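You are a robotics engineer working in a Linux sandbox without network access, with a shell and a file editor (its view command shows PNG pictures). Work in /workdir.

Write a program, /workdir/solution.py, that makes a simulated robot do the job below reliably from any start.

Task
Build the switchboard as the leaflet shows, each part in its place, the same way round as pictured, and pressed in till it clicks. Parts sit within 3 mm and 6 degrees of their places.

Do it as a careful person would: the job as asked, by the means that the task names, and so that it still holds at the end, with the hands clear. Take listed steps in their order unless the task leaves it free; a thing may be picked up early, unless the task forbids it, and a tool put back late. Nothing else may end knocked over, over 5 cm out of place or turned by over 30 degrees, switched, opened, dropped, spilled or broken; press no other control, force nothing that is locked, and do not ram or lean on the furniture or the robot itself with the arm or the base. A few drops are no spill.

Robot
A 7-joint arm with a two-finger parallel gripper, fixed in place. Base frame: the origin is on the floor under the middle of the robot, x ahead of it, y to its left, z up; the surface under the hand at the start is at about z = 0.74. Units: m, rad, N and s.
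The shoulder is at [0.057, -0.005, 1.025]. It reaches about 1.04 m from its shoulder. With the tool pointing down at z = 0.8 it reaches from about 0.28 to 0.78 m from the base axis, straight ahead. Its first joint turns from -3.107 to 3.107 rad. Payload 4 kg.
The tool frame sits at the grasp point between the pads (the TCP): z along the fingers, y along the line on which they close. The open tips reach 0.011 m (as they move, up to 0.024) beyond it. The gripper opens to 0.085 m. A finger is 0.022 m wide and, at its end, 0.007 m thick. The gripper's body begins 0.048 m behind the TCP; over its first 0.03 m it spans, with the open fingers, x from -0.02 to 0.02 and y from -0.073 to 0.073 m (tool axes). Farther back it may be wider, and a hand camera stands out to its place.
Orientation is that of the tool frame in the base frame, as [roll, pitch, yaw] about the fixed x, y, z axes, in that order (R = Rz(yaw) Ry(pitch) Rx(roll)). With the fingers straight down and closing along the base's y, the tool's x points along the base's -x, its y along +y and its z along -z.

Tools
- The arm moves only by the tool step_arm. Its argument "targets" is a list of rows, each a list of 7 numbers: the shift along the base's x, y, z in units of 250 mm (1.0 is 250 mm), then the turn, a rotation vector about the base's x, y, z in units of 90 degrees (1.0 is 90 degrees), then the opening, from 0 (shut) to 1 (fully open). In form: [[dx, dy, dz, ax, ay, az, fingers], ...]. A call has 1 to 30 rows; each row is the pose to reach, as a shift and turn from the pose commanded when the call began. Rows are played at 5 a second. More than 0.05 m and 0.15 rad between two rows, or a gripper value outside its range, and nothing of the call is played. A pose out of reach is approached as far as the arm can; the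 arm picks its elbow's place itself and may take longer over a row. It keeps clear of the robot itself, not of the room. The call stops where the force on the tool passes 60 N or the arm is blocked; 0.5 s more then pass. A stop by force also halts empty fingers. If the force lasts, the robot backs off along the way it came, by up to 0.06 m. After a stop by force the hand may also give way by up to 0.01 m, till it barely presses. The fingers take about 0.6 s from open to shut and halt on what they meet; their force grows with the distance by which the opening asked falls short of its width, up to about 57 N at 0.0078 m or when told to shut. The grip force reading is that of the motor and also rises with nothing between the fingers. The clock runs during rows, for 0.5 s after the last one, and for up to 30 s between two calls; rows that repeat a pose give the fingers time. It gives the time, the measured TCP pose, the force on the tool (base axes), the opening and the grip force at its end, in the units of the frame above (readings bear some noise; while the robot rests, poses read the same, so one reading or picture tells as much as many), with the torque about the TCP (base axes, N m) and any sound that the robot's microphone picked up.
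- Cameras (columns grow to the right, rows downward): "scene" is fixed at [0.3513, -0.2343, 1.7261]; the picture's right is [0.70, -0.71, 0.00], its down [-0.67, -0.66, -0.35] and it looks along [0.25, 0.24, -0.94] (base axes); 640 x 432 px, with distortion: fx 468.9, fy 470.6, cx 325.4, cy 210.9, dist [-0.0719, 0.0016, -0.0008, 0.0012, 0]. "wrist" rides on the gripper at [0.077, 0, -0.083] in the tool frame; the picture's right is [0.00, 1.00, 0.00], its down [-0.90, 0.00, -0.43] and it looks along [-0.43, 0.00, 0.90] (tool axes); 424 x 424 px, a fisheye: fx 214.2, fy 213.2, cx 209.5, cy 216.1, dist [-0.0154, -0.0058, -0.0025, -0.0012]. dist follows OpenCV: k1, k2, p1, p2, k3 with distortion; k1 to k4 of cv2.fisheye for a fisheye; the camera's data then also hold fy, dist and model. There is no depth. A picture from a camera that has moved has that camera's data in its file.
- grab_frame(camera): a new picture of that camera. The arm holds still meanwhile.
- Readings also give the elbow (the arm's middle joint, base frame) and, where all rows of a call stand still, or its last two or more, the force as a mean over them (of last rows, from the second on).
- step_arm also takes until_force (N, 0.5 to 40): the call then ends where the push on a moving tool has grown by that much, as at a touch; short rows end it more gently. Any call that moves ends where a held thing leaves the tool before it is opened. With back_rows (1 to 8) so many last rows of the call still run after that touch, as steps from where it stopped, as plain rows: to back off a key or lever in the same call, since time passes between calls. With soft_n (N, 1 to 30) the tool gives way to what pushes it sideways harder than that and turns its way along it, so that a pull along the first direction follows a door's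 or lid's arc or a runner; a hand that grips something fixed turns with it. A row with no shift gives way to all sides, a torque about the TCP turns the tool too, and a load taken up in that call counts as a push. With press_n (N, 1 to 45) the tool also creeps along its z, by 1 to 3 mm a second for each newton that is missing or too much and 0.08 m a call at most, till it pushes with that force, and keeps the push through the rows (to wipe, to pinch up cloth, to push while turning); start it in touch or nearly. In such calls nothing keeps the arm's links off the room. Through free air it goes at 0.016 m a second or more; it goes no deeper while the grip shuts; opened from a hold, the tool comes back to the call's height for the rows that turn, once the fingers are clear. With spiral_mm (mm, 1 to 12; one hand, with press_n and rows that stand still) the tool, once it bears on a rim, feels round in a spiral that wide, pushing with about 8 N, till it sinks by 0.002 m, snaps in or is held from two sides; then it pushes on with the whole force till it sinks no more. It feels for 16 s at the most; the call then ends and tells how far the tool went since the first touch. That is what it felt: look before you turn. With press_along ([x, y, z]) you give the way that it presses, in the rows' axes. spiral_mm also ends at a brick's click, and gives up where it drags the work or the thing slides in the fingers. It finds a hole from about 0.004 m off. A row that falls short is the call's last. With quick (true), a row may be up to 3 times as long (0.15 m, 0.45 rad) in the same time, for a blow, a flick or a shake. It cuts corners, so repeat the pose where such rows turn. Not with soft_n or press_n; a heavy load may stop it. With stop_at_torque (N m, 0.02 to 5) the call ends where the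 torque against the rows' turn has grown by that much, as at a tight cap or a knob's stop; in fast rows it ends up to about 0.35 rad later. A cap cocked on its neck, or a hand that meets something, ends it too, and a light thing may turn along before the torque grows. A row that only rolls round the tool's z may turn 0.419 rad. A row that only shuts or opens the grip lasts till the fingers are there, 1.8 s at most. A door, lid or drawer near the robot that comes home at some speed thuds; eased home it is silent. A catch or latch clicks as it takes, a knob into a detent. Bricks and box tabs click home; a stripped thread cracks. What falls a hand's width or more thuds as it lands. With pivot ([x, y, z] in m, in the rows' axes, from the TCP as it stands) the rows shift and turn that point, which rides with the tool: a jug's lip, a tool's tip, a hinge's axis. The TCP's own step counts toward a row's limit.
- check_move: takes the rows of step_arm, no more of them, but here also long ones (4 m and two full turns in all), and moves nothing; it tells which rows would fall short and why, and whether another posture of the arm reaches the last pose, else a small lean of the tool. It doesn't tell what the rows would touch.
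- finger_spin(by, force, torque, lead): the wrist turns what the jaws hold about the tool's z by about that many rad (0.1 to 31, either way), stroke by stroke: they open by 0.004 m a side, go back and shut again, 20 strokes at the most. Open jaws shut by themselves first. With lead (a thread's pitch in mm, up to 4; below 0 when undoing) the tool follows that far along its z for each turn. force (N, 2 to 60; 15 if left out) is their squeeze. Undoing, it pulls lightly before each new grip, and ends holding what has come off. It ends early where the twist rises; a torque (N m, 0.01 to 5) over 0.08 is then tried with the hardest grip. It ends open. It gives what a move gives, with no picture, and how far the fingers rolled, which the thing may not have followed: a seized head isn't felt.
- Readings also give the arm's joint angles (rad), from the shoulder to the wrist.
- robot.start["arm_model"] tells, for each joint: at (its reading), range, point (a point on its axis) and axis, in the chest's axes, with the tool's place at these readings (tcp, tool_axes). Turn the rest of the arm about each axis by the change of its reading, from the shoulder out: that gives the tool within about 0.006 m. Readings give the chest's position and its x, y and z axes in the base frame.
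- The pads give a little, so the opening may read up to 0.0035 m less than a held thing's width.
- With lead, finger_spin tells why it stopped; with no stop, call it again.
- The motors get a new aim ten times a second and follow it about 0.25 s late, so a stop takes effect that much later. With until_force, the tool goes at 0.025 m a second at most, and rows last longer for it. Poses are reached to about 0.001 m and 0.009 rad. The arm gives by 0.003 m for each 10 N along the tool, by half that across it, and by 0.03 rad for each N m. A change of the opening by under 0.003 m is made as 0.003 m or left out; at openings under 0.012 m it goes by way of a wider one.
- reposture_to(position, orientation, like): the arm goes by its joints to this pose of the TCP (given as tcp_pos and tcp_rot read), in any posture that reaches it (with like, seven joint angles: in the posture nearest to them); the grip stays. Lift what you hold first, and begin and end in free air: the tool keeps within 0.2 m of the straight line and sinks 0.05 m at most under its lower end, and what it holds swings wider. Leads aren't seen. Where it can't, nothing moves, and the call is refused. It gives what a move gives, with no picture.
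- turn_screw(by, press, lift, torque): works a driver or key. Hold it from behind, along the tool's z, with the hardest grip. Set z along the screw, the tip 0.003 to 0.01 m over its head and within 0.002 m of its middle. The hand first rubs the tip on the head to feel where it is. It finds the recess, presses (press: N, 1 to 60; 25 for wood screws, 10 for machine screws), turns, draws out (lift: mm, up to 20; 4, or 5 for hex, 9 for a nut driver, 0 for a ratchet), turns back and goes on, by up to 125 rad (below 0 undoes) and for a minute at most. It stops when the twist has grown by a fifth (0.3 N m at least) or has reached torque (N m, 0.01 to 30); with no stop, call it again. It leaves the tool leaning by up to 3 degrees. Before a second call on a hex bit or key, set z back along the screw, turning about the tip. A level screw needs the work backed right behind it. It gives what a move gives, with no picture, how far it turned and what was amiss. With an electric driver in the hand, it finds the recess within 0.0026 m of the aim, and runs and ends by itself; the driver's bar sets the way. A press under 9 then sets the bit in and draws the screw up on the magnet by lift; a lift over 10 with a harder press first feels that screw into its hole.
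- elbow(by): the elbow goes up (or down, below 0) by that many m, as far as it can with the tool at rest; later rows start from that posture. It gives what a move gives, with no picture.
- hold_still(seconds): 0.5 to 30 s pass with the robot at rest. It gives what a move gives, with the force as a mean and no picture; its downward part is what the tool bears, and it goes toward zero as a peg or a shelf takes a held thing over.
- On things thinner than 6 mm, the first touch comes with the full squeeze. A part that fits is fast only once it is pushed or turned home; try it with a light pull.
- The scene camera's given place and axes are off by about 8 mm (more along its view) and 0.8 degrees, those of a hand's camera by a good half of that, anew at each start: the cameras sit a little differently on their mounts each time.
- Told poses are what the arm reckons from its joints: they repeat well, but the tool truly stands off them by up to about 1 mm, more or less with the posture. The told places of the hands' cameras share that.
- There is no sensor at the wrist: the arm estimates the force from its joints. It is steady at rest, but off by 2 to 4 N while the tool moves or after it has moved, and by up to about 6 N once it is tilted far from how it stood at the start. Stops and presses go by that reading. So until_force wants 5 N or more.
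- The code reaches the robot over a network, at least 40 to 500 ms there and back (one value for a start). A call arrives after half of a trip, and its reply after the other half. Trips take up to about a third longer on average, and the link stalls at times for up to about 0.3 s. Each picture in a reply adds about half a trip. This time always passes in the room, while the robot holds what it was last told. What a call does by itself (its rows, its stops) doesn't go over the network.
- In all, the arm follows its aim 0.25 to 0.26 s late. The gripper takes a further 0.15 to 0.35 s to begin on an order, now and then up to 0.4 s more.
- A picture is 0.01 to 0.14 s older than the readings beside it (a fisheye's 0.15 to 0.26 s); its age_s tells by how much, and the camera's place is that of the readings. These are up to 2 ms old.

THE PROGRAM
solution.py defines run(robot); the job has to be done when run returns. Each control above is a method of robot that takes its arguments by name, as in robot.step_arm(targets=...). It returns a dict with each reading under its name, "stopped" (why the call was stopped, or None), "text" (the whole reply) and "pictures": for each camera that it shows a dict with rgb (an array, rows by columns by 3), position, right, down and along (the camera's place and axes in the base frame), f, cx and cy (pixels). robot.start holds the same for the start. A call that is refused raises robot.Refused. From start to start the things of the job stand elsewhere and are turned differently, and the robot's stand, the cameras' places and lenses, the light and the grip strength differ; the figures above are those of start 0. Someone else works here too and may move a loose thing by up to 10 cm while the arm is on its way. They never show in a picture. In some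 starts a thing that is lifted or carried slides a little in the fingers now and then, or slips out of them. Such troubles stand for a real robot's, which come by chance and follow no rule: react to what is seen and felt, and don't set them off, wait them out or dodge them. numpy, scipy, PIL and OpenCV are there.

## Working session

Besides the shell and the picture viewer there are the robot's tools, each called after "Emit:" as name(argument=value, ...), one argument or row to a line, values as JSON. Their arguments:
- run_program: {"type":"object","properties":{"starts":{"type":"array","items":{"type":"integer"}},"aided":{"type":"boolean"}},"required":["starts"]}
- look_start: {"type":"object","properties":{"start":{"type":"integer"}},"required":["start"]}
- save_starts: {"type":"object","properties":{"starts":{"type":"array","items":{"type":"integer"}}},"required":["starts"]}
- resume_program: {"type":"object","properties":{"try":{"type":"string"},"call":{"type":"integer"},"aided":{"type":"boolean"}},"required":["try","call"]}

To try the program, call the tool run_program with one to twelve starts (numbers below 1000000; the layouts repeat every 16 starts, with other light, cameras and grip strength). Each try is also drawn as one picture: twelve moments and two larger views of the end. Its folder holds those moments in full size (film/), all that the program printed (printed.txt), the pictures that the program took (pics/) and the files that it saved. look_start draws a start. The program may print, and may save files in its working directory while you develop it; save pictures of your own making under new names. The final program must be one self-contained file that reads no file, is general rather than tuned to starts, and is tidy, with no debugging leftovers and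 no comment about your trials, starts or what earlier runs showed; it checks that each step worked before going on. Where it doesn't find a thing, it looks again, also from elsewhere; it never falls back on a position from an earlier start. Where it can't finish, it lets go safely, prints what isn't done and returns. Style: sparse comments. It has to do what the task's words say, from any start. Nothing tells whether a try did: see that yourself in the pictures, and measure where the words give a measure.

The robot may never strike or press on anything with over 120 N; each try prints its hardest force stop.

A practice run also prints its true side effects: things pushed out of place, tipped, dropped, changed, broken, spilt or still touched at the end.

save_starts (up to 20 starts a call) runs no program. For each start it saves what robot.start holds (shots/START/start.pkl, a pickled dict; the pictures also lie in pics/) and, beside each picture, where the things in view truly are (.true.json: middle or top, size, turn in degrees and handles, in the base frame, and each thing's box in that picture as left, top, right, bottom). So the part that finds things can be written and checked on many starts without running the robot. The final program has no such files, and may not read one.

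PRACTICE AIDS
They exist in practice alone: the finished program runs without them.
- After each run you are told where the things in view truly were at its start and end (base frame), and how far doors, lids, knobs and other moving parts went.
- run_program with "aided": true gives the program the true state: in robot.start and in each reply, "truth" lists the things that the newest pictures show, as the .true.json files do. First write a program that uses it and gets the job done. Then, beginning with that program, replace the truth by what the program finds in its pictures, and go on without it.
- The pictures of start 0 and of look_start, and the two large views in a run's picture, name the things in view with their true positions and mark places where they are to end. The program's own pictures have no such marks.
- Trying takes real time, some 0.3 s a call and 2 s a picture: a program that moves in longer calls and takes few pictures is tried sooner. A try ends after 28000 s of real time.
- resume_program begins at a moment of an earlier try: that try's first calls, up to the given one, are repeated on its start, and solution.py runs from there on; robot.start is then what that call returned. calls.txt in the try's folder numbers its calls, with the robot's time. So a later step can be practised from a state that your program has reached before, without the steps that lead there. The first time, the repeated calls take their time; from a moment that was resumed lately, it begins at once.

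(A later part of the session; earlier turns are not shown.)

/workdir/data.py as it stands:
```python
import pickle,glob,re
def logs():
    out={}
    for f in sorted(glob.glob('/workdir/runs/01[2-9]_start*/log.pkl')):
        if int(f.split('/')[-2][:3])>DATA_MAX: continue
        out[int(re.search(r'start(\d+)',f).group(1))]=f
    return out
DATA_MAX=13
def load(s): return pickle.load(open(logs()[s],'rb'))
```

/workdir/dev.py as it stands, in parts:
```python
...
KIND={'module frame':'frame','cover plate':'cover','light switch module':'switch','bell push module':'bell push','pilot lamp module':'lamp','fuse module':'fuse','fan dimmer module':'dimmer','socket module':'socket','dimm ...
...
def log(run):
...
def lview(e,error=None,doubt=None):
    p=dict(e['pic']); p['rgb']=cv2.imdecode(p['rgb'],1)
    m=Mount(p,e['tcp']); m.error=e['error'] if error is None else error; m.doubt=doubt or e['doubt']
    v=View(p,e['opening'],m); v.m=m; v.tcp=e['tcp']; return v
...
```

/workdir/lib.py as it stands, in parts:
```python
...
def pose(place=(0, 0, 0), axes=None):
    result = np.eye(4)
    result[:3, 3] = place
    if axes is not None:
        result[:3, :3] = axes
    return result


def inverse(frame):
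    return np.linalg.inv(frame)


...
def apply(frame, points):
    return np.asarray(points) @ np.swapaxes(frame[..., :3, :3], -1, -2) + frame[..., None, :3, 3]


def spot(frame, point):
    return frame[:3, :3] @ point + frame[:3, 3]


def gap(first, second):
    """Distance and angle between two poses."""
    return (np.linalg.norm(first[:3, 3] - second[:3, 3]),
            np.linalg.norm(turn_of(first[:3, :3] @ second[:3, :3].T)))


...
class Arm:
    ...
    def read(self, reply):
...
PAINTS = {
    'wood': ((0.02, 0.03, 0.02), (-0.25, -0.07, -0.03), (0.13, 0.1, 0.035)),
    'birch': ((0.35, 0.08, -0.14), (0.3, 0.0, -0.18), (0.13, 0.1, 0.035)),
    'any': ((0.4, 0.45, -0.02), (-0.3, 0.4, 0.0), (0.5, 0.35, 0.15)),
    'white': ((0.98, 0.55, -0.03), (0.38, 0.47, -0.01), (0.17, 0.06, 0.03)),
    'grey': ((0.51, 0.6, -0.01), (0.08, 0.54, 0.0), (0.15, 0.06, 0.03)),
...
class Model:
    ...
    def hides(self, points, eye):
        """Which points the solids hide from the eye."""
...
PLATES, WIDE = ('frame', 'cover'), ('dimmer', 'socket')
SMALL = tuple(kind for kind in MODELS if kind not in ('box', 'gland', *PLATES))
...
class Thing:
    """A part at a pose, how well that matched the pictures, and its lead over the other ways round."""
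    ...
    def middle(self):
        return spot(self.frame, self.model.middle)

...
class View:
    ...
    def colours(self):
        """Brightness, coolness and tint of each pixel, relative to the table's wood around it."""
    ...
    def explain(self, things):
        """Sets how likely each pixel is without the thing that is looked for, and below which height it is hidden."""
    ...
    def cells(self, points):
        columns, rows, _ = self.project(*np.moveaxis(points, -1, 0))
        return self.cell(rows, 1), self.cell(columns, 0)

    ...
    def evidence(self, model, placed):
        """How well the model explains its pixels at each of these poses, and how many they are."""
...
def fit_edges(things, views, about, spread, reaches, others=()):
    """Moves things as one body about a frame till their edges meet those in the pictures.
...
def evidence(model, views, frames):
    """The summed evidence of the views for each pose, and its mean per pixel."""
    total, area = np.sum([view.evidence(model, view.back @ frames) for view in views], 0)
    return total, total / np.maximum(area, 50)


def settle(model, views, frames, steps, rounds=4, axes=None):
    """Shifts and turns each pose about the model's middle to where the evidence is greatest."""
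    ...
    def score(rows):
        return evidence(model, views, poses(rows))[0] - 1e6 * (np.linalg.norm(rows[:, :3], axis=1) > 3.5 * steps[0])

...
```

View /workdir/v/a.png

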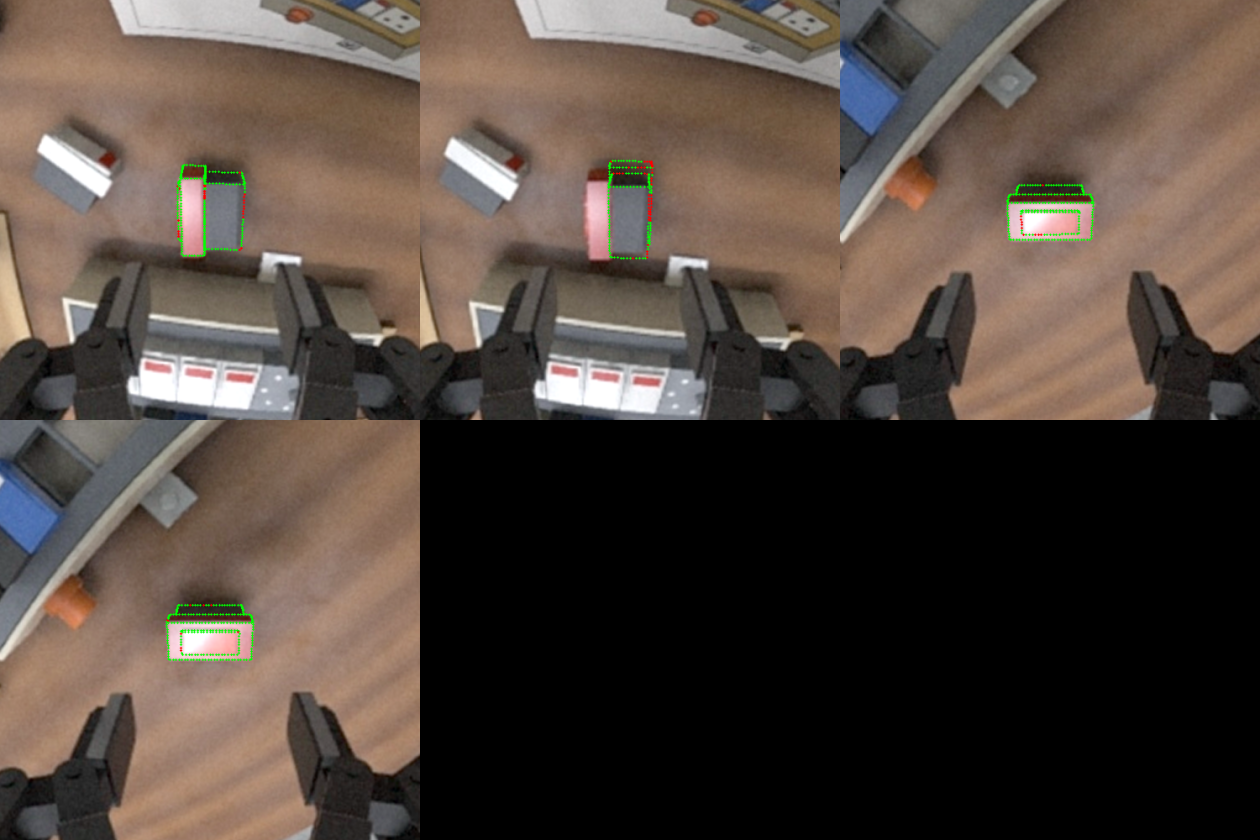

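```bash
cd /workdir; grep -n "lamp" runs/019_start25/trace.txt | cut -c1-230 | head -50
```

```text
29:          <lamp [697.4, 216.8, 750.6] up[-1.0, 0.0, 0.07] yaw 96 m 0.74> TRUE d [0.6, -0.8, 0.4] yaw -84.0 tilt 85
90:          <lamp [697.7, 216.6, 750.6] up[-1.0, 0.0, 0.07] yaw 96 m 0.78> TRUE d [0.3, -0.6, 0.4] yaw -84.0 tilt 85
230:          <lamp [697.5, 216.6, 750.6] up[-1.0, 0.0, 0.07] yaw 96 m 0.76> TRUE d [0.5, -0.6, 0.4] yaw -84.0 tilt 85
395: 858.5 choose  lamp [538.5,256.6,765.9 y-90 l-0,0] -> <lamp [697.5, 216.6, 750.6] up[-1.0, 0.0, 0.07] yaw 96 m 0.76> <grip z w34.0 o48.0 c2.0> [432.0,192.0,749.3 y135 l-10,0] False  (1.9s)
396: 858.5 pick  <lamp [697.5, 216.6, 750.6] up[-1.0, 0.0, 0.07] yaw 96 m 0.76> <grip z w34.0 o48.0 c2.0>
399: 866.1  refit <lamp [697.5, 216.6, 750.6] up[-1.0, 0.0, 0.07] yaw 96 m 0.76>   -> False <lamp [697.1, 216.4, 750.6] up[-1.0, 0.0, 0.07] yaw 95 m 0.38> pic 93 TRUE d [0.9, -0.4, 0.4] yaw -84.0 tilt 85 lead 0.00 (0.2s)
400: 866.1 pick !! Lost the lamp is no longer there
432:          <lamp [697.5, 216.6, 750.6] up[-1.0, 0.0, 0.07] yaw 96 m 0.75> TRUE d [0.5, -0.6, 0.4] yaw -84.0 tilt 85
434: 913.4 choose  lamp [538.5,256.6,765.9 y-90 l-0,0] -> <lamp [697.5, 216.6, 750.6] up[-1.0, 0.0, 0.07] yaw 96 m 0.75> <grip z w34.0 o48.0 c2.0> [434.0,192.0,749.3 y135 l-10,0] False  (2.0s)
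435: 913.4 pick  <lamp [697.5, 216.6, 750.6] up[-1.0, 0.0, 0.07] yaw 96 m 0.75> <grip z w34.0 o48.0 c2.0>
438: 939.6  refit <lamp [697.5, 216.6, 750.6] up[-1.0, 0.0, 0.07] yaw 96 m 0.75>   -> False <lamp [703.0, 209.8, 757.0] up[0.0, 0.0, -1.0] yaw 97 m 0.35> pic 109 TRUE d [-5.0, 6.2, -6.0] yaw -84.0 tilt 85 lead 0.00 (0.2s)
440: 943.4  refit <lamp [697.5, 216.6, 750.6] up[-1.0, 0.0, 0.07] yaw 96 m 0.75>   -> True <lamp [697.0, 216.4, 750.6] up[-1.0, 0.0, 0.07] yaw 96 m 0.82> pic 110 TRUE d [1.0, -0.4, 0.4] yaw -84.0 tilt 85 lead 0.00 (0.1s)
446: 957.3 choose  lamp [538.5,256.6,765.9 y-90 l-0,0] -> <lamp [422.0, 204.0, 750.6] up[-1.0, 0.0, 0.07] yaw 135 m 0.82> <grip y w44.3 o58.3 c0.6> [422.0,204.0,740.0 y-45 l0,0] False  (1.4s)
447: 957.3 pick  <lamp [422.0, 204.0, 750.6] up[-1.0, 0.0, 0.07] yaw 135 m 0.82> <grip y w44.3 o58.3 c0.6>
450: 964.5  refit <lamp [422.0, 204.0, 750.6] up[-1.0, 0.0, 0.07] yaw 135 m 0.82>   -> True <lamp [424.4, 203.5, 750.6] up[-1.0, 0.0, 0.07] yaw 136 m 0.79> pic 111 TRUE d [-1.4, 1.5, 0.4] yaw -45.0 tilt 85 lead 0.00 (0.1s)
452: 968.1  refit <lamp [424.4, 203.5, 750.6] up[-1.0, 0.0, 0.07] yaw 136 m 0.79>   -> True <lamp [424.5, 203.8, 750.6] up[-1.0, 0.0, 0.07] yaw 136 m 0.93> pic 112 TRUE d [-1.5, 1.2, 0.4] yaw -45.0 tilt 85 lead 0.00 (0.1s)
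458: 985.6 choose  lamp [538.5,256.6,765.9 y-90 l-0,0] -> <lamp [422.0, 204.0, 757.0] up[0.0, 0.0, 1.0] yaw -45 m 0.93> <grip y w44.3 o58.3 c0.0> [538.5,256.6,765.9 y-90 l-0,0] True  (0.2s)
459: 985.6 pick  <lamp [422.0, 204.0, 757.0] up[0.0, 0.0, 1.0] yaw -45 m 0.93> <grip y w44.3 o58.3 c0.0>
461: 988.4  refit <lamp [422.0, 204.0, 757.0] up[0.0, 0.0, 1.0] yaw -45 m 0.93>   -> False <lamp [421.3, 204.5, 757.0] up[0.0, 0.0, 1.0] yaw -45 m 0.00> pic 113 TRUE d [0.7, -0.5, 0.0] yaw 135.0 tilt 0 lead 0.00 (0.2s)
462: 988.4 pick !! Lost the lamp is no longer there
495:          <lamp [421.8, 204.4, 757.0] up[0.0, 0.0, 1.0] yaw -45 m 0.62> TRUE d [0.2, -0.4, 0.0] yaw 135.0 tilt 0 (13.3s)
496:1036.7 choose  lamp [538.5,256.6,765.9 y-90 l-0,0] -> <lamp [421.8, 204.4, 757.0] up[0.0, 0.0, 1.0] yaw -45 m 0.62> <grip y w44.3 o58.3 c0.0> [538.5,256.6,765.9 y-90 l-0,0] True  (0.3s)
497:1036.7 pick  <lamp [421.8, 204.4, 757.0] up[0.0, 0.0, 1.0] yaw -45 m 0.62> <grip y w44.3 o58.3 c0.0>
500:1059.7  refit <lamp [421.8, 204.4, 757.0] up[0.0, 0.0, 1.0] yaw -45 m 0.62>   -> False <lamp [421.0, 204.7, 757.0] up[0.0, 0.0, 1.0] yaw -45 m 0.00> pic 129 TRUE d [1.0, -0.7, 0.0] yaw 135.0 tilt 0 lead 0.00 (0.2s)
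501:1059.7 pick !! Lost the lamp is no longer there
533:          <lamp [421.7, 203.9, 757.0] up[0.0, 0.0, 1.0] yaw -45 m 0.80> TRUE d [0.3, 0.1, 0.0] yaw 135.0 tilt 0
535:1106.7 choose  lamp [538.5,256.6,765.9 y-90 l-0,0] -> <lamp [421.7, 203.9, 757.0] up[0.0, 0.0, 1.0] yaw -45 m 0.80> <grip y w44.3 o58.3 c0.0> [538.5,256.6,765.9 y-90 l-0,0] True  (0.2s)
536:1106.7 pick  <lamp [421.7, 203.9, 757.0] up[0.0, 0.0, 1.0] yaw -45 m 0.80> <grip y w44.3 o58.3 c0.0>
539:1130.0  refit <lamp [421.7, 203.9, 757.0] up[0.0, 0.0, 1.0] yaw -45 m 0.80>   -> False <lamp [421.4, 204.3, 757.0] up[0.0, 0.0, 1.0] yaw -45 m 0.00> pic 145 TRUE d [0.6, -0.3, 0.0] yaw 135.0 tilt 0 lead 0.00 (0.2s)
541:1133.9  refit <lamp [421.7, 203.9, 757.0] up[0.0, 0.0, 1.0] yaw -45 m 0.80>   -> True <lamp [420.8, 204.4, 757.0] up[0.0, 0.0, 1.0] yaw -45 m 0.76> pic 146 TRUE d [1.2, -0.4, 0.0] yaw 135.0 tilt 0 lead 0.00 (0.0s)
545:1140.7   refit_held <lamp [538.3, 256.5, 830.0] up[-0.0, -0.0, 1.0] yaw -90 m 0.76>  [538.3,256.4,856.0 y90 l0,-0] -> True <lamp [538.2, 259.9, 827.3] up[-0.01, -0.0, 1.0] yaw -90 m 0.66> pic 147 TRUE d [-0.2, -3.9, 2.7] yaw 9
546:1140.7  aim  [538.5,256.6,765.9 y-90 l-0,0] -> [537.9,256.7,766.9 y-90 l0,0] [537.9,253.4,812.6 y90 l-0,0] hand <lamp [538.2, 259.9, 827.3] up[-0.01, -0.0, 1.0] yaw -90 m 0.66> tcp [538.3,256.4,856.0 y90 l0,-0] (0.4s)
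550:1150.0 press  <lamp [537.9, 256.7, 783.9] up[0.0, 0.0, 1.0] yaw -90 m 0.66>
722:          <lamp [538.5, 256.6, 782.9] up[-0.0, 0.0, 1.0] yaw -90 m 0.66> TRUE d [0.5, 0.4, -0.9] yaw 90.0 tilt 0
```

```bash
cd /workdir; cat > t_gl.py <<'E'
from dev import *
import glob,os
# colours of up-facing faces, per paint, over all good refits
acc={}
for run in sorted(glob.glob('runs/01[89]_*')):
    run=os.path.basename(run); P,R=log(run)
    for r in R:
        if r['tag']!='refit' or r['kind'] in PLATES: continue
        v=lview(P[r['n']]); t=Thing(r['kind'],r['frame']); m=t.model
        _,_,share=fit_edges([t],[v],pose(t.middle),[.3]*6,(1.5,))
        col=evidence(m,[v],t.frame[None])[1][0]
        if share>0.6 and col<0.35:
            C=v.colours(); eye=inverse(v.back@t.frame)[:3,3]
            vis=(m.normals@eye>m.depths)&~m.hides(m.points,eye)&((m.normals@t.frame[2,:3])>0.5)
            c=v.cells(apply(v.back@t.frame,m.points[vis])); ok=v.seen[c]
            print(run,r['n'],r['kind'],'share %.2f col %.2f'%(share,col))
            for p in set(m.paints[vis]):
                x=C[c][(m.paints[vis]==p)&ok]
                if len(x)>5: print('    ',list(PAINTS)[p],np.percentile(x,[15,50,85],axis=0).T.round(2).tolist())
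        acc.setdefault(r['kind'],[]).append((share,col))
for k,a in acc.items(): a=np.array(a); print(k,len(a),np.percentile(a,[5,25,50],axis=0).T.round(2).tolist())
E
python t_gl.py
```

```text
018_start36 100 lamp share 0.69 col 0.26
     red [[0.38, 0.62, 0.75], [0.08, 0.3, 0.43], [0.12, 0.28, 0.49]]
     orange [[-0.3, -0.23, -0.21], [-0.35, -0.3, -0.22], [0.54, 0.58, 0.6]]
     body [[-0.18, 0.02, 0.06], [0.5, 0.61, 0.64], [-0.01, 0.02, 0.12]]
019_start17 98 knob share 0.76 col 0.24
     brass [[1.14, 1.25, 1.44], [-0.34, -0.25, -0.12], [-0.55, -0.48, -0.38]]
     rim [[-0.4, 0.08, 0.29], [0.02, 0.26, 0.4], [-0.27, -0.12, 0.03]]
019_start25 113 lamp share 0.79 col -0.37
     red [[0.54, 0.78, 0.92], [0.13, 0.3, 0.37], [0.19, 0.23, 0.37]]
     orange [[0.61, 0.85, 1.11], [0.03, 0.23, 0.44], [0.05, 0.29, 0.41]]
019_start25 129 lamp share 0.78 col -0.46
     red [[0.52, 0.72, 0.9], [0.14, 0.3, 0.38], [0.18, 0.24, 0.37]]
     orange [[0.63, 0.87, 1.09], [0.04, 0.23, 0.43], [0.09, 0.27, 0.42]]
019_start25 145 lamp share 0.76 col -0.38
     red [[0.58, 0.76, 0.9], [0.16, 0.29, 0.35], [0.2, 0.24, 0.38]]
     orange [[0.63, 0.87, 1.11], [0.05, 0.22, 0.46], [0.05, 0.28, 0.4]]
019_start36 68 lamp share 0.69 col 0.34
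     red [[0.48, 0.71, 0.82], [0.12, 0.27, 0.32], [0.25, 0.31, 0.45]]
     body [[-0.08, 0.17, 0.24], [0.56, 0.61, 0.62], [-0.03, -0.01, 0.02]]
switch 405 [[0.38, 0.55, 0.62], [0.53, 0.82, 0.86]]
dimmer 41 [[0.56, 0.68, 0.73], [0.55, 0.87, 0.93]]
bell push 60 [[0.21, 0.47, 0.57], [0.56, 0.75, 0.86]]
fuse 57 [[0.43, 0.6, 0.72], [0.68, 0.85, 0.91]]
lamp 70 [[0.45, 0.57, 0.66], [0.21, 0.81, 0.86]]
socket 30 [[0.59, 0.67, 0.77], [0.61, 0.82, 0.88]]
knob 80 [[0.55, 0.64, 0.69], [0.56, 0.72, 0.76]]
```

```bash
cd /workdir; cat runs/*/trace.txt | grep -o "## heard.*" | sed 's/[0-9.]\+/N/g' | sort | uniq -c | sort -rn | head -20; cat ed.py; cat t_end.py; cat t_k5.py | head -40; cat t_s3.py
```

```text
    186 ## heard: snap
      2 ## heard: snap, snap
      2 ## heard: snap, pop
      2 ## heard: pop, pop
      2 ## heard: pop
def sub(p,a,b):
    p='/workdir/'+(p if p.endswith('tail.py') else 'src/'+p); s=open(p).read(); assert s.count(a)==1,(p,s.count(a),a); open(p,'w').write(s.replace(a,b))
from dev import *
import sys,glob,re
for run in sys.argv[1:]:
    run=run.split('/')[-1]
    try: P,R=log(run)
    except Exception: continue
    last={}
    for n,e in P.items():
        for u in e['truth'] or []:
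            c=np.array(u['centre'])*1e3
            if 520<c[0]<630 and 775<c[2]<795 and any(k in u['name'] for k in('dimmer m','lamp','fuse','cover','socket')): last[u['name']]=(u['yaw'],round(u['foot_top_z'][0]*1e3))
    tr=open(f'runs/{run}/trace.txt').read()
    print(run,{k.split()[-2]:v for k,v in last.items()},re.findall(r'heard: (\w+, .*|pop)',tr))
from dev import *
import glob,itertools,lib
S=[]
for run in sorted(glob.glob('runs/01[89]_*')):
    run=run[5:]; P,R=log(run); first=True
    for r in R:
        if r['kind']!='knob': continue
        e=P[r['n']]; U=[u for u in e['truth'] or [] if u['name']=='dimmer knob']
        if not U or U[0]['tilt']>3: continue
        if r['tag']=='refit_held':
            if not first: continue
            first=False
        v=lview(e); v.explain([Thing(*o) for o in r['others']]); S.append((r['tag'],v,r['before'],np.array(U[0]['centre'])*1e3))
print(len(S))
for h,D,d in [(14.8,24,19),(14,24,19),(14,24,19.4),(14,24,20),(13.6,24,19.4),(14.3,24,19.4),(14,23.6,19.2)]:
    MODELS['knob']=Model([peg(D,0,h-0.2,'black'),peg(D,h-0.2,h,'rim'),peg(d,h,15,'brass')],3.0)
    E={'refit':[],'refit_held':[]}
    for tag,v,f,c in S:
        t=Thing('knob',f)
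        if tag=='refit': refit(t,v,[])
        else: refit_held(t,v,v.tcp)
        E[tag].append(np.r_[v.tcp[:3,:3].T@(c-t.middle),t.match])
    print(h,D,d,*[f'{k} {np.median(x,0)} sd {np.std(x,0)}' for k,x in E.items()])
from dev import *
import glob
P,R=log('019_start42'); files=sorted(glob.glob('runs/019_start42/pics/*wrist.*g'))
print(len(files),len(P))
off=len(files)-len(P)
for n,e in P.items():
    im=cv2.imread(files[n+off])[...,::-1]
    if n==5: print(np.abs(im.astype(int)-cv2.imdecode(e['pic']['rgb'],1)).mean())
    e['pic']['rgb']=cv2.imencode('.png',im)[1]
job=jobat('019_start42',42,126,P,R); T=job.loose; job.board+=T[:4]; job.loose=T[4:-1]; job.done=4
V=[lview(P[i]) for i in range(127,142)]; job.take_stock(V)
th=Thing('switch',[r for r in R if r['n']==150][0]['frame']); job.loose=[t for t in job.loose if t.kind!='switch']
r=job.planner.plan(th,job.seat(),job.obstacles(th)); print(r and (r[0].width,row(r[1]),r[2]))
im=cv2.applyColorMap(np.uint8(np.clip(job.room.heights*2.5,0,255)),cv2.COLORMAP_VIRIDIS); cv2.imwrite('v/a.png',im[::-1,::-1])
```

```bash
cd /workdir; cat > t_sl.py <<'E'
from dev import *
import glob,os
for run in sorted(glob.glob('runs/01[789]_*')):
    run=os.path.basename(run); P,R=log(run); out=[]
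    for r in R:
        if r['tag']!='refit_held' or r['kind'] in PLATES: continue
        e=P[r['n']]; b=Thing(r['kind'],r['before']); a=Thing(r['kind'],r['frame'])
        U=[u for u in e['truth'] or [] if KIND.get(u['name'])==r['kind']]
        if not U: continue
        u=min(U,key=lambda u:np.linalg.norm(np.array(u['centre'])*1e3-b.middle)); c=np.array(u['centre'])*1e3
        d=e['tcp'][:3,:3].T@(c-b.middle); f=e['tcp'][:3,:3].T@(c-a.middle)
        if np.abs(d).max()>2.2 or np.abs(f).max()>2.2 or u['tilt']>3: out.append(f"{r['kind'][:4]} pre{d.round(0).astype(int).tolist()} post{f.round(0).astype(int).tolist()} t{u['tilt']}")
    print(run,'; '.join(out))
E
python t_sl.py
```

```text
017_start0 swit pre[0, 1, 5] post[0, 1, 2] t0
017_start19 swit pre[2, 0, 0] post[1, 0, 1] t0; dimm pre[3, 0, 0] post[1, 0, 2] t0
017_start23 swit pre[2, 0, 0] post[2, 0, -1] t0; swit pre[3, -1, -1] post[2, -1, 0] t0; swit pre[3, 0, 0] post[2, -1, -1] t0; bell pre[2, -1, 0] post[3, -1, -1] t0; fuse pre[2, 0, 0] post[3, -1, -2] t0; lamp pre[2, 0, 4] post[3, 0, -2] t0
017_start34 swit pre[1, 0, 4] post[1, 0, 0] t0; swit pre[0, 1, 2] post[0, 0, 0] t0; fuse pre[2, 0, 0] post[3, 0, -1] t0
018_start16 swit pre[2, -1, 0] post[2, -1, -1] t0; swit pre[0, 1, 3] post[1, 0, 0] t0; fuse pre[2, 1, 0] post[4, 1, -2] t0; knob pre[0, 1, 0] post[3, 0, -4] t0; knob pre[3, 0, -4] post[4, 0, -4] t0; knob pre[4, 0, -4] post[4, 0, -4] t1
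018_start19 swit pre[3, 0, 0] post[1, 0, 1] t0; swit pre[2, 0, -1] post[2, 0, -1] t1; knob pre[1, 0, 0] post[3, 0, -2] t0; knob pre[3, 0, -2] post[4, 0, -3] t0; knob pre[4, 0, -4] post[3, 0, -3] t0
018_start23 swit pre[3, 0, 3] post[2, 0, -1] t0; swit pre[2, -1, 4] post[2, -1, 0] t1; swit pre[2, 0, 0] post[2, -1, 0] t0
018_start34 swit pre[-1, 0, 7] post[-3, 0, 9] t1; swit pre[-3, -1, 8] post[0, -1, 1] t1; knob pre[0, 1, 1] post[2, 0, -2] t0
018_start36 swit pre[1, 0, 3] post[1, -1, 1] t0; fuse pre[1, 0, -1] post[3, 0, -2] t0; lamp pre[1, 0, 1] post[2, 0, -1] t0; knob pre[0, -1, 0] post[2, -1, -3] t0; knob pre[2, 0, -3] post[3, 0, -4] t1; knob pre[2, 0, -3] post[3, 0, -3] t1
018_start42 
019_start17 swit pre[0, 0, 0] post[0, 0, 3] t0; lamp pre[1, 0, 0] post[4, 0, -2] t0; knob pre[1, -1, 0] post[3, -1, -3] t0; knob pre[3, 0, -3] post[3, 0, -2] t0; knob pre[4, -1, -3] post[3, 0, -3] t1
019_start19 fuse pre[1, 1, 0] post[3, 1, -2] t0; knob pre[1, 0, 0] post[4, 0, -2] t0; knob pre[3, 1, -2] post[3, 1, -2] t0; knob pre[3, 0, -2] post[4, 0, -3] t0
019_start23 swit pre[2, 0, 0] post[2, 0, -1] t0; swit pre[2, -1, -1] post[2, -1, 0] t0; swit pre[2, 0, 1] post[2, 0, 1] t0; swit pre[2, -1, 0] post[2, -1, -1] t0; swit pre[2, -1, -1] post[2, -1, 1] t1; bell pre[2, -1, -1] post[2, -1, -1] t0; bell pre[1, 0, 2] post[3, -1, 0] t2; bell pre[3, 0, 0] post[3, 0, 0] t2; bell pre[3, -1, 0] post[3, -1, -1] t2; fuse pre[2, -1, 0] post[5, -1, -3] t0; lamp pre[2, 0, 0] post[3, 0, -2] t0
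019_start25 swit pre[1, 0, 4] post[0, 0, 1] t1; swit pre[1, 0, -1] post[3, -1, -2] t0; bell pre[1, 0, 0] post[2, -1, -1] t0; fuse pre[1, 0, -1] post[2, 0, -2] t0; lamp pre[1, 0, 0] post[4, 0, -3] t0; knob pre[0, 0, 0] post[3, -1, -3] t0; knob pre[2, 0, -2] post[3, -1, -3] t1; knob pre[3, 0, -3] post[3, 0, -3] t0
019_start27 swit pre[1, -1, 0] post[2, -1, 0] t0; swit pre[1, -1, -1] post[3, -1, -1] t0; knob pre[1, -1, 0] post[4, -1, -2] t0; knob pre[3, -1, -2] post[3, -1, -2] t0
019_start29 fuse pre[1, 0, 0] post[3, 0, -2] t0; lamp pre[0, 0, 1] post[3, 0, -2] t0; knob pre[0, 0, 0] post[2, 0, -2] t0; knob pre[3, 0, -3] post[3, 0, -3] t0; knob pre[3, 0, -2] post[3, 0, -2] t0
019_start36 fuse pre[1, 0, -1] post[3, 0, -2] t0; knob pre[0, 0, 0] post[3, 0, -3] t0
019_start42 swit pre[1, -1, 0] post[0, -1, 2] t0; swit pre[0, -1, 2] post[0, -1, 4] t1; swit pre[1, 0, 3] post[0, -1, 1] t1; swit pre[0, -1, 5] post[0, -1, 1] t1
```

```bash
cd /workdir; cat > t_sl2.py <<'E'
from dev import *
import glob,os,lib
def held(thing, view, tcp, sx, free):
    axes, choices = tcp[:3, :3], []
    for slack, swing, handicap in [(sx, 0, 0.0), (3, 3 if thing.kind in SMALL else 1, free)]:
        for frame in thing.frame, settle(thing.model, [view], thing.frame[None], [2 if slack>1 else 0.001, 0, 2, 0, swing, 0], 3, axes)[0][0]:
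            choice = Thing(thing.kind, frame)
            motion, _, share = fit_edges([choice], [view], pose(spot(tcp, [0, 0, 15]), axes),
                                         [slack, 0.3, 3, 0.15, 0.15 + 2 * swing, 0.15], (6, 4, 3, 2, 1.5))
            choice.frame, choice.match = motion @ frame, share - handicap
            if not swing or gap(choice.frame, thing.frame)[1] > 1.5 * swing:
                choices.append(choice)
    best = max(choices, key=lambda choice: choice.match)
    return best
src=open('lib.py').read()
import inspect
s=inspect.getsource(lib.settle).replace('3.5 * steps[0]','3.5 * max(steps[:3])+3*(steps[0]<1)'); exec(s)
E={}
for run in sorted(glob.glob('runs/01[89]_*')):
    run=os.path.basename(run); P,R=log(run); last=None
    for r in R:
        prev,last=last,r['tag']
        if r['tag']!='refit_held' or prev=='refit_held': continue
        e=P[r['n']]; b=Thing(r['kind'],r['before'])
        U=[u for u in e['truth'] or [] if KIND.get(u['name'])==r['kind']]
        B=[u for u in e['truth'] or [] if 'box' in u['name']]
        if not U or not B: continue
        u=min(U,key=lambda u:np.linalg.norm(np.array(u['centre'])*1e3-b.middle)); c=np.array(u['centre'])*1e3
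        O=[Thing(*o) for o in r['others']]; box=O[0]; v=lview(e); v.explain(O)
        fixed=[o for o in O[1:] if o.top>780 and np.abs(spot(inverse(box.frame),o.middle)[:2]).max()<80] or [box]
        bt=np.array(B[0]['centre'])*1e3
        for sx in 3,0.3,0.1:
            t=held(b,v,e['tcp'],sx,0.06)
            seat=pose(np.r_[t.middle[:2],780],box.frame[:3,:3])
            m=fit_edges(fixed,[v],seat,[1.5,1.5,.5,.1,.1,.3],(3,2,1.5),[t])[0]
            ds=(m@seat)[:3,3]-seat[:3,3]; berr=np.r_[bt[:2]-box.frame[:2,3],0]
            for use in 1,0:
                err=e['tcp'][:3,:3].T@((c-t.middle)-(berr-ds*use))
                E.setdefault((r['kind'],sx,use),[]).append(np.r_[err,t.match])
for k,x in sorted(E.items()): x=np.array(x); print(k,len(x),'med',np.median(x,0),'max',np.abs(x[:,:3]).max(0),'minmatch',x[:,3].min().round(2))
E
python t_sl2.py
```

```text
(no output)
```

```bash
cd /workdir; python - <<'E'
from dev import *
P,R=log('019_start25')
for n in (0,5,12,20): print([u['name'] for u in P[n]['truth']])
print([u for n in P for u in P[n]['truth'] or [] if 'frame' in u['name']][-1])
E
```

```text
['module frame', 'light switch module', 'light switch module', 'light switch module', 'light switch module', 'fan dimmer module', 'pilot lamp module', 'fuse module', 'bell push module', 'light switch module', 'socket module', 'dimmer knob', 'cover plate', 'plate rest', 'plate rest', 'inlet elbow']
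['module frame', 'light switch module', 'light switch module', 'light switch module', 'light switch module', 'fan dimmer module', 'pilot lamp module', 'fuse module', 'bell push module', 'light switch module', 'socket module', 'dimmer knob', 'cover plate', 'filter spout', 'filter housing', 'filter housing']
['module frame', 'light switch module', 'light switch module', 'light switch module', 'light switch module', 'fan dimmer module', 'pilot lamp module', 'fuse module', 'bell push module', 'light switch module', 'socket module', 'dimmer knob', 'cover plate', 'filter spout', 'inlet elbow', 'fitting stand']
['module frame', 'light switch module', 'light switch module', 'light switch module', 'light switch module', 'fan dimmer module', 'pilot lamp module', 'fuse module', 'bell push module', 'light switch module', 'socket module', 'dimmer knob', 'cover plate', 'plate rest', 'plate rest', 'switchboard leaflet']
{'name': 'module frame', 'centre': [0.575, 0.2, 0.781], 'size': [0.175, 0.141, 0.008], 'yaw': -90.0, 'tilt': 0, 'foot_top_z': [0.777, 0.785]}
```

```bash
cd /workdir; sed -i "s/if 'box' in u\['name'\]\]/if 'module frame'==u['name'] and r['kind']!='frame']/" t_sl2.py; python t_sl2.py
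```

```text
('bell push', 0.1, 0) 12 med [ 0.37 -0.05  0.45  0.68] max [1.74 0.49 2.42] minmatch 0.56
('bell push', 0.1, 1) 12 med [ 0.6   0.3  -0.74  0.68] max [2.32 0.65 4.05] minmatch 0.56
('bell push', 0.3, 0) 12 med [ 0.53 -0.05  0.43  0.69] max [1.71 0.53 2.3 ] minmatch 0.57
('bell push', 0.3, 1) 12 med [ 0.74  0.3  -0.8   0.69] max [2.22 0.65 3.93] minmatch 0.57
('bell push', 3, 0) 12 med [ 0.73 -0.08 -0.04  0.66] max [1.94 0.43 1.15] minmatch 0.6
('bell push', 3, 1) 12 med [ 0.91  0.34 -1.53  0.66] max [2.12 0.66 2.78] minmatch 0.6
('cover', 0.1, 0) 11 med [ 0.03 -0.27  1.57  0.83] max [0.79 0.53 2.81] minmatch 0.77
('cover', 0.1, 1) 11 med [ 0.48 -0.24  0.56  0.83] max [1.12 0.63 2.24] minmatch 0.77
('cover', 0.3, 0) 11 med [ 0.06 -0.19  1.51  0.84] max [0.76 0.53 2.44] minmatch 0.78
('cover', 0.3, 1) 11 med [ 0.37 -0.22  0.61  0.84] max [1.31 0.63 1.87] minmatch 0.78
('cover', 3, 0) 11 med [ 0.06 -0.19  1.45  0.84] max [0.75 0.53 2.35] minmatch 0.78
('cover', 3, 1) 11 med [ 0.34 -0.23  0.55  0.84] max [1.36 0.64 1.78] minmatch 0.78
('dimmer', 0.1, 0) 12 med [0.04 0.22 1.07 0.57] max [1.21 0.69 2.4 ] minmatch 0.51
('dimmer', 0.1, 1) 12 med [0.65 0.24 0.34 0.57] max [1.68 0.91 2.06] minmatch 0.51
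('dimmer', 0.3, 0) 12 med [0.08 0.22 1.1  0.58] max [1.09 0.69 2.18] minmatch 0.5
('dimmer', 0.3, 1) 12 med [0.68 0.23 0.26 0.58] max [1.51 0.91 1.54] minmatch 0.5
('dimmer', 3, 0) 12 med [0.02 0.2  1.07 0.59] max [0.86 0.71 1.74] minmatch 0.51
('dimmer', 3, 1) 12 med [0.64 0.26 0.13 0.59] max [1.46 0.92 1.28] minmatch 0.51
('fuse', 0.1, 0) 11 med [0.78 0.04 0.19 0.62] max [2.05 0.97 1.04] minmatch 0.5
('fuse', 0.1, 1) 11 med [ 0.88  0.21 -0.95  0.62] max [2.09 1.03 2.15] minmatch 0.5
('fuse', 0.3, 0) 11 med [0.91 0.05 0.03 0.64] max [2.26 1.02 1.01] minmatch 0.51
('fuse', 0.3, 1) 11 med [ 1.07  0.22 -1.22  0.64] max [2.3  1.08 2.26] minmatch 0.51
('fuse', 3, 0) 11 med [ 2.32  0.03 -1.91  0.72] max [4.42 1.28 3.25] minmatch 0.62
('fuse', 3, 1) 11 med [ 2.39  0.26 -2.99  0.72] max [4.01 1.34 4.47] minmatch 0.62
('knob', 0.1, 0) 10 med [ 1.21  0.07 -0.56  0.67] max [1.8  0.99 1.55] minmatch 0.63
('knob', 0.1, 1) 10 med [ 0.92  0.39 -0.91  0.67] max [2.22 0.93 1.81] minmatch 0.63
('knob', 0.3, 0) 10 med [ 1.21  0.07 -0.56  0.67] max [1.8  0.99 1.55] minmatch 0.64
('knob', 0.3, 1) 10 med [ 0.92  0.37 -0.91  0.67] max [2.22 0.93 1.81] minmatch 0.64
('knob', 3, 0) 10 med [ 2.27 -0.03 -2.51  0.75] max [2.76 0.91 3.7 ] minmatch 0.69
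('knob', 3, 1) 10 med [ 2.07  0.26 -2.7   0.75] max [3.01 0.86 3.96] minmatch 0.69
('lamp', 0.1, 0) 11 med [ 0.31 -0.04  1.14  0.59] max [1.18 0.43 2.01] minmatch 0.4
('lamp', 0.1, 1) 11 med [ 0.37 -0.07  0.36  0.59] max [1.31 1.   2.63] minmatch 0.4
('lamp', 0.3, 0) 11 med [ 0.47 -0.04  0.97  0.59] max [1.38 0.38 1.86] minmatch 0.44
('lamp', 0.3, 1) 11 med [ 0.35 -0.09  0.1   0.59] max [1.51 0.95 2.63] minmatch 0.44
('lamp', 3, 0) 11 med [ 1.25  0.1  -1.13  0.6 ] max [4.36 0.78 3.12] minmatch 0.55
('lamp', 3, 1) 11 med [ 1.23  0.22 -2.48  0.6 ] max [4.46 1.34 4.06] minmatch 0.55
('socket', 0.1, 0) 11 med [ 0.21 -0.23  1.01  0.61] max [1.36 1.38 2.64] minmatch 0.39
('socket', 0.1, 1) 11 med [ 0.53  0.14 -0.01  0.61] max [1.81 1.55 2.5 ] minmatch 0.39
('socket', 0.3, 0) 11 med [ 0.16 -0.22  0.94  0.61] max [1.15 1.27 2.27] minmatch 0.4
('socket', 0.3, 1) 11 med [0.45 0.14 0.16 0.61] max [1.61 1.44 2.13] minmatch 0.4
('socket', 3, 0) 11 med [ 0.21 -0.23  1.53  0.62] max [0.66 1.01 1.94] minmatch 0.52
('socket', 3, 1) 11 med [0.34 0.14 0.35 0.62] max [1.29 1.17 1.7 ] minmatch 0.52
('switch', 0.1, 0) 65 med [ 0.45 -0.08  0.51  0.63] max [1.95 0.94 2.32] minmatch 0.42
('switch', 0.1, 1) 65 med [ 0.82  0.08 -0.7   0.63] max [2.21 1.13 2.86] minmatch 0.42
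('switch', 0.3, 0) 65 med [ 0.46 -0.08  0.65  0.63] max [1.8  0.95 2.39] minmatch 0.42
('switch', 0.3, 1) 65 med [ 0.77  0.08 -0.61  0.63] max [2.07 1.11 2.52] minmatch 0.42
('switch', 3, 0) 65 med [ 0.32 -0.04  0.95  0.65] max [2.48 0.98 2.6 ] minmatch 0.39
('switch', 3, 1) 65 med [ 0.59  0.07 -0.38  0.65] max [2.43 1.05 3.64] minmatch 0.39
```

```bash
cd /workdir; python - <<'E'
import glob,json,collections,pickle
from dev import *
c=collections.Counter(); ex={}
for run in glob.glob('runs/01[89]_*'):
    P,R=log(run[5:])
    for e in P.values():
        for u in e['truth'] or []:
            c[u['name']]+=1
            if 'box' in u['name']: ex.setdefault(run,[]).append(u['centre']+[u['yaw']])
print(c)
for k,v in ex.items(): print(k,v[0],v[-1])
E
ls runs/019_start25; cat runs/019_start25/printed.txt
```

```text
Counter({'light switch module': 8261, 'module frame': 1656, 'fan dimmer module': 1656, 'pilot lamp module': 1656, 'fuse module': 1656, 'socket module': 1656, 'dimmer knob': 1656, 'cover plate': 1656, 'bell push module': 1622, 'plate rest': 1286, 'fitting stand': 1023, 'inlet elbow': 949, 'filter spout': 744, 'filter housing': 548, 'switchboard leaflet': 396, 'drip cup': 3})
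calls.txt
film
film.png
log.pkl
pics
printed.txt
solution.py
trace.txt
frame: clicked in
trying again: the switch is no longer there
switch: clicked in
switch: clicked in
trying again: the part left the fingers
switch: clicked in
switch: clicked in
dimmer: clicked in
bell push: clicked in
fuse: clicked in
trying again: the lamp is no longer there
trying again: the lamp is no longer there
trying again: the lamp is no longer there
lamp: clicked in
socket: clicked in
switch: clicked in
cover: clicked in
trying again: the knob did not click
trying again: the knob is no longer there
too many searches
robot 1533s real 1379s cpu 192s pics 185 rss 462
```

```bash
cd /workdir; python - <<'E'
import glob,json,collections
c=collections.Counter()
for f in glob.glob('shots/*/pics/*.true.json')+glob.glob('shots/*/*.true.json'):
    d=json.load(open(f)); d=d if isinstance(d,list) else next(v for v in d.values() if isinstance(v,list))
    for u in d: c[u['name']]+=1
print(c)
E
for r in 020_start27 021_start42 022_start19 023_start19 024_start42; do echo == $r; cut -c1-150 runs/$r/printed.txt | head -40; done
```

```text
Counter({'light switch module': 558, 'plate rest': 140, 'module frame': 112, 'fan dimmer module': 112, 'pilot lamp module': 112, 'fuse module': 112, 'bell push module': 112, 'socket module': 112, 'dimmer knob': 112, 'cover plate': 112, 'inlet elbow': 52, 'filter housing': 30, 'filter spout': 18, 'switchboard leaflet': 8, 'fitting stand': 6})
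== 020_start27
[0.  0.  1.5] {} [609.4 156.7 820.5] [-1.799e+02  1.000e-01 -9.030e+01] F [-1.  2. 26.] w 20.0 2.7  []
[0.  0.  1.5] {} [609.3 156.7 820.5] [-1.799e+02  1.000e-01 -9.030e+01] F [-0.  2. 25.] w 20.0 2.7  []
[0.  0.  1.5] {} [609.2 156.7 820.6] [-179.9    0.   -90.3] F [ 1.  2. 21.] w 20.0 2.0  []
[0.  0.  1.5] {} [609.1 156.7 820.6] [-179.9    0.   -90.3] F [ 1.  2. 20.] w 19.6 1.2  []
[0.  0.  1.5] {} [609.  156.7 820.6] [-179.8    0.   -90.3] F [ 2.  2. 16.] w 19.6 0.6  []
[0.  0.  1.5] {} [608.6 156.6 820.6] [-179.9    0.   -90.3] F [ 2.  1. 15.] w 19.6 0.4  []
[0.  0.  1.5] {} [607.4 156.7 821.2] [179.9   0.  -90.3] F [-0. -0.  0.] w 18.8 0.0 stopped in row 2: the held thing left th []
[0.  0.  1.5] {} [607.5 156.8 821.9] [ 1.798e+02 -1.000e-01 -9.030e+01] F [-0.  0. -2.] w 18.8 0.1  []
[ 0  0 30] {} [607.3 156.4 852.4] [ 1.799e+02 -1.000e-01 -9.030e+01] F [-0. -1. -0.] w 18.8 0.0  []
    module frame [0.575, 0.2, 0.781] -90.0 0 [0.777, 0.785]
    fan dimmer module [0.611, 0.155, 0.786] 90.0 0 [0.765, 0.807]
== 021_start42
    light switch module [0.611, 0.257, 0.783] -90.0 0 [0.765, 0.8]
    light switch module [0.611, 0.234, 0.795] -89.0 0 [0.778, 0.813]
[0 0 9] {} [609.6 235.3 822.2] [179.6  -0.3 -89.3] F [ 1.  2. -1.] w 44.4 57.7  []
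[ 0.4 -1.1  9.8] {} [609.3 234.2 832.8] [179.6  -0.4 -89.3] F [-0.  0. -2.] w 44.4 57.5  []
[ 0  0 -6] {} [609.3 234.3 826.5] [179.5  -0.4 -89.3] F [-0.  1. -2.] w 44.4 57.8  []
[0 0 0] {'press_n': 10} [610.4 235.1 820.1] [179.7  -0.3 -89.3] F [-3.  1. 10.] w 44.4 57.6  []
[ 0.   0.  14.9] {} [609.7 234.1 828.1] [179.5  -0.5 -89.3] F [ 1.  0. -0.] w 44.4 58.0  []
[0.3 2.1 3.9] {} [610.1 236.5 831.2] [179.5  -0.4 -89.3] F [ 2.  0. -2.] w 44.4 57.9  []
[ 0  0 -6] {} [610.4 236.4 825.9] [179.5  -0.5 -89.3] F [ 0.  0. -0.] w 44.4 57.6  []
[0 0 0] {'press_n': 10} [610.4 235.5 820.4] [179.7  -0.5 -89.4] F [-3. -2. 11.] w 44.4 57.6  []
[ 0.   0.  14.6] {} [609.7 236.1 829. ] [179.5  -0.4 -89.3] F [ 1.  0. -2.] w 44.4 57.6  []
[ 0.3 -2.9  3. ] {} [610.4 233.5 831.7] [179.6  -0.4 -89.3] F [ 1.  0. -2.] w 44.4 57.5  []
[ 0  0 -6] {} [610.4 233.9 826.3] [179.5  -0.4 -89.3] F [ 1.  1. -0.] w 44.4 57.4  []
[0 0 0] {'press_n': 10} [610.2 235.1 820.4] [179.7  -0.2 -89.3] F [-3.  2. 10.] w 44.4 57.7  []
[ 0.   0.  14.6] {} [610.1 233.  828.4] [179.5  -0.5 -89.3] F [ 2.  0. -1.] w 44.4 58.2  []
[-0.1  4.2  3.6] {} [610.2 237.5 831.9] [179.6  -0.5 -89.3] F [ 2. -0. -1.] w 44.4 58.0  []
[ 0  0 -6] {} [610.4 236.8 826.4] [179.6  -0.5 -89.3] F [ 2. -1. -0.] w 44.4 57.5  []
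[0 0 0] {'press_n': 10} [610.7 235.9 824.8] [179.8  -0.7 -89.5] F [-3. -5. 10.] w 44.4 57.6  []
[ 0.   0.  10.2] {} [610.1 237.3 828.9] [179.6  -0.5 -89.3] F [ 1.  0. -1.] w 44.4 57.8  []
[ 1.4 -2.1  3.1] {} [611.7 235.6 831.6] [179.6  -0.4 -89.3] F [0. 2. 0.] w 44.4 57.9  []
[ 0  0 -6] {} [611.4 235.4 825.8] [179.5  -0.5 -89.3] F [-1.  0.  0.] w 44.4 58.4  []
[0 0 0] {'press_n': 10} [610.6 235.9 825.2] [179.5  -0.5 -89.4] F [-6. -0.  9.] w 44.4 58.3  []
[0.  0.  9.8] {} [612.2 235.6 829. ] [179.6  -0.4 -89.3] F [-2.  1.  0.] w 44.4 57.6  []
[-3.7 -0.4  3. ] {} [608.1 234.9 832. ] [179.5  -0.4 -89.3] F [ 1.  1. -0.] w 44.4 57.6  []
[ 0  0 -6] {} [608.2 235.  826.5] [179.7  -0.4 -89.3] F [2. 0. 2.] w 44.4 57.7  []
[0 0 0] {'press_n': 10} [609.6 235.3 820.4] [179.9  -0.4 -89.3] F [ 1. -1.  9.] w 44.4 58.1  []
[ 0.   0.  14.6] {} [607.6 235.1 828.8] [179.5  -0.5 -89.3] F [-0.  1. -0.] w 44.4 57.2  []
[2.4 0.1 3.2] {} [610.  234.8 832.5] [179.5  -0.4 -89.3] F [-1.  1. -0.] w 44.4 57.7  []
[ 0  0 -6] {} [610.4 235.1 826.8] [179.5  -0.4 -89.3] F [-1. -0. -1.] w 44.4 58.1  []
[0 0 0] {'press_n': 10} [610.4 235.5 820.5] [179.6  -0.5 -89.3] F [-5. -2. 11.] w 44.4 57.4  []
[ 0.   0.  14.5] {} [610.4 235.3 827.9] [179.6  -0.4 -89.3] F [1. 0. 0.] w 44.4 57.2  []
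== 022_start19
[0 0 0] {'press_n': 22} [611.1  56.  837.5] [-1.793e+02  1.000e-01 -8.980e+01] F [-1. -1. 22.] w 0.0 54.2  []
[0 0 0] {'press_n': 24} [611.1  56.  837.5] [-1.793e+02  1.000e-01 -8.980e+01] F [-2. -1. 25.] w 0.0 53.8  []
[0 0 0] {'press_n': 26} [610.6  55.6 836.5] [-1.793e+02  1.000e-01 -8.980e+01] F [-3. -1. 26.] w 0.0 53.4  ['heard: snap']
[0 0 0] {'press_n': 28} [610.6  55.7 836.4] [-1.794e+02  1.000e-01 -8.990e+01] F [-5. -1. 29.] w 0.0 53.7  ['heard: pop']
[0 0 0] {'press_n': 30} [610.6  55.6 836.4] [-1.792e+02  1.000e-01 -8.980e+01] F [-4. -1. 29.] w 0.0 53.9  []
[0 0 3] {} [610.7  55.7 836.5] [-1.794e+02  1.000e-01 -8.990e+01] F [-4. -1. 26.] w 0.0 53.6  []
[0 0 3] {} [610.6  55.6 836.5] [-1.793e+02  1.000e-01 -8.980e+01] F [-1. -0. 21.] w 0.0 53.8  []
[0 0 3] {} [610.6  55.7 836.5] [-1.795e+02  1.000e-01 -8.990e+01] F [-0. -0. 16.] w 0.0 53.5  []
[0 0 3] {} [610.6  55.7 836.6] [-1.796e+02  1.000e-01 -8.990e+01] F [ 1. -0. 12.] w 0.0 53.2  []
[ 0  0 40] {} [607.6  55.3 870.6] [179.9   0.  -89.9] F [ 1. -0.  0.] w 0.0 48.9  []
    module frame [0.575, 0.1, 0.781] -90.0 0 [0.777, 0.785]
    fan dimmer module [0.611, 0.055, 0.786] 90.0 0 [0.765, 0.807]
    dimmer knob [0.611, 0.055, 0.805] 31.0 0 [0.797, 0.812]
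    cover plate [0.575, 0.1, 0.789] -90.0 0 [0.785, 0.793]
== 023_start19
26 [610.8, 55.7, 836.5] F [-4, -1, 26] w 0.0  heard: snap
28 [610.8, 55.7, 836.5] F [-5, -1, 28] w 0.0 
30 [610.8, 55.8, 836.4] F [-6, -1, 30] w 0.0  heard: pop
 [607.2, 55.3, 868.7] F [0, -1, -2] w 0.0 
press [611, 55.5, 837]
20 [611.1, 56.5, 836.4] F [-2, -2, 20] w 0.0 
35 [611.0, 56.3, 836.3] F [-1, -1, 35] w 0.0 
45 [610.8, 56.3, 836.2] F [-1, -2, 45] w 0.0 
press [575, 100, 818]
20 [575.6, 100.1, 817.7] F [-1, 0, 22] w 0.0  heard: snap
45 [575.2, 100.2, 817.6] F [-1, 0, 44] w 0.0 
press [611, 55.5, 837]
20 [610.8, 56.2, 836.8] F [0, -1, 20] w 0.0 
45 [610.3, 55.9, 836.5] F [0, 0, 44] w 0.0  heard: pop
 [611.4, 55.3, 826.0] F [2, 0, 0] w 23.6 
 [611.5, 55.0, 827.8] F [1, 0, -3] w 23.6 
 [611.4, 55.3, 829.2] F [0, 0, -5] w 23.6 
 [611.6, 55.2, 832.6] F [-1, -1, -5] w 23.6 
 [611.8, 55.6, 835.6] F [-1, -1, -5] w 23.6 
 [611.8, 55.9, 838.2] F [0, 0, -5] w 23.6 
 [611.8, 55.6, 840.9] F [0, 0, -4] w 23.6 
 [611.8, 55.7, 843.5] F [0, 0, -4] w 23.6 
 [611.6, 55.4, 846.3] F [0, 0, -5] w 23.6 
== 024_start42
(0, 0, -1.5)
10 [609.8, 235.9, 820.1] F [-1, 2, 8] w 44.4 
(0, 0, 1.5)
10 [610.2, 234.7, 820.7] F [1, 0, 9] w 44.4 
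(2, 0, 0)
10 [610.9, 233.8, 819.9] F [-1, 0, 9] w 44.4 
(-2, 0, 0)
10 [609.3, 236.2, 819.8] F [0, 0, 10] w 44.4 
(0, 2, 0)
10 [611.4, 234.0, 819.7] F [-1, 0, 10] w 44.4 
(0, -2, 0)
10 [608.3, 235.2, 820.2] F [-1, 1, 9] w 44.4 
10 [609.4, 235.4, 819.9] F [0, -1, 8] w 44.4 
14 [609.7, 234.8, 813.7] F [0, -2, 11] w 44.4 
18 [609.7, 234.4, 812.8] F [1, -1, 17] w 44.4 
22 [609.4, 234.3, 812.4] F [1, -1, 21] w 44.4 
26 [609.3, 234.4, 811.3] F [1, -1, 26] w 44.4 
30 [609.5, 234.7, 807.2] F [1, -1, 28] w 44.4  heard: snap
35 [609.5, 234.9, 807.1] F [0, -1, 36] w 44.4 
    light switch module [0.611, 0.257, 0.783] -90.0 0 [0.765, 0.8]
    light switch module [0.611, 0.234, 0.783] -90.0 0 [0.765, 0.8]
```

```bash
cd /workdir; tail -12 runs/023_start19/printed.txt | cut -c1-150; ls runs/023_start19/film runs/023_start19/pics | tail -22; tail -12 runs/023_start19/solution.py
```

```text
press [611, 55.5, 837]
20 [610.8, 56.2, 836.8] F [0, -1, 20] w 0.0 
45 [610.3, 55.9, 836.5] F [0, 0, 44] w 0.0  heard: pop
 [611.4, 55.3, 826.0] F [2, 0, 0] w 23.6 
 [611.5, 55.0, 827.8] F [1, 0, -3] w 23.6 
 [611.4, 55.3, 829.2] F [0, 0, -5] w 23.6 
 [611.6, 55.2, 832.6] F [-1, -1, -5] w 23.6 
 [611.8, 55.6, 835.6] F [-1, -1, -5] w 23.6 
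 [611.8, 55.9, 838.2] F [0, 0, -5] w 23.6 
 [611.8, 55.6, 840.9] F [0, 0, -4] w 23.6 
 [611.8, 55.7, 843.5] F [0, 0, -4] w 23.6 
 [611.6, 55.4, 846.3] F [0, 0, -5] w 23.6 
runs/023_start19/film:
00_1220s.png
01_1220s.png
02_1220s.png
03_1285s.png
04_1285s.png
05_1285s.png
06_1285s.png
07_1285s.png
08_1285s.png
09_1286s.png
10_1286s.png
11_1286s.png

runs/023_start19/pics:
702_wrist.json
702_wrist.png
    def press(x,fs,g=0):
        print('press',x); to(np.add(x,[0,0,25]),g); to(np.add(x,[0,0,3]),g)
        for f in fs: go([0,0,0],1,8,g,press_n=f,soft_n=1,**D)
        go([0,0,50],5,1,g,quiet=True)
    for f in 26,28,30: go([0,0,0],1,8,press_n=f,**D)
    go([0,0,50],5)
    press([611,55.5,837],[20,35,45])
    press([575,100,818],[20,45])
    press([611,55.5,837],[20,45])
    to([611,55.5,870],40); to([611,55.5,826],40); go([0,0,0],1,3,0)
    for i in range(8): go([0,0,2.5],1,2,0)
    truth(['dimmer'])
```

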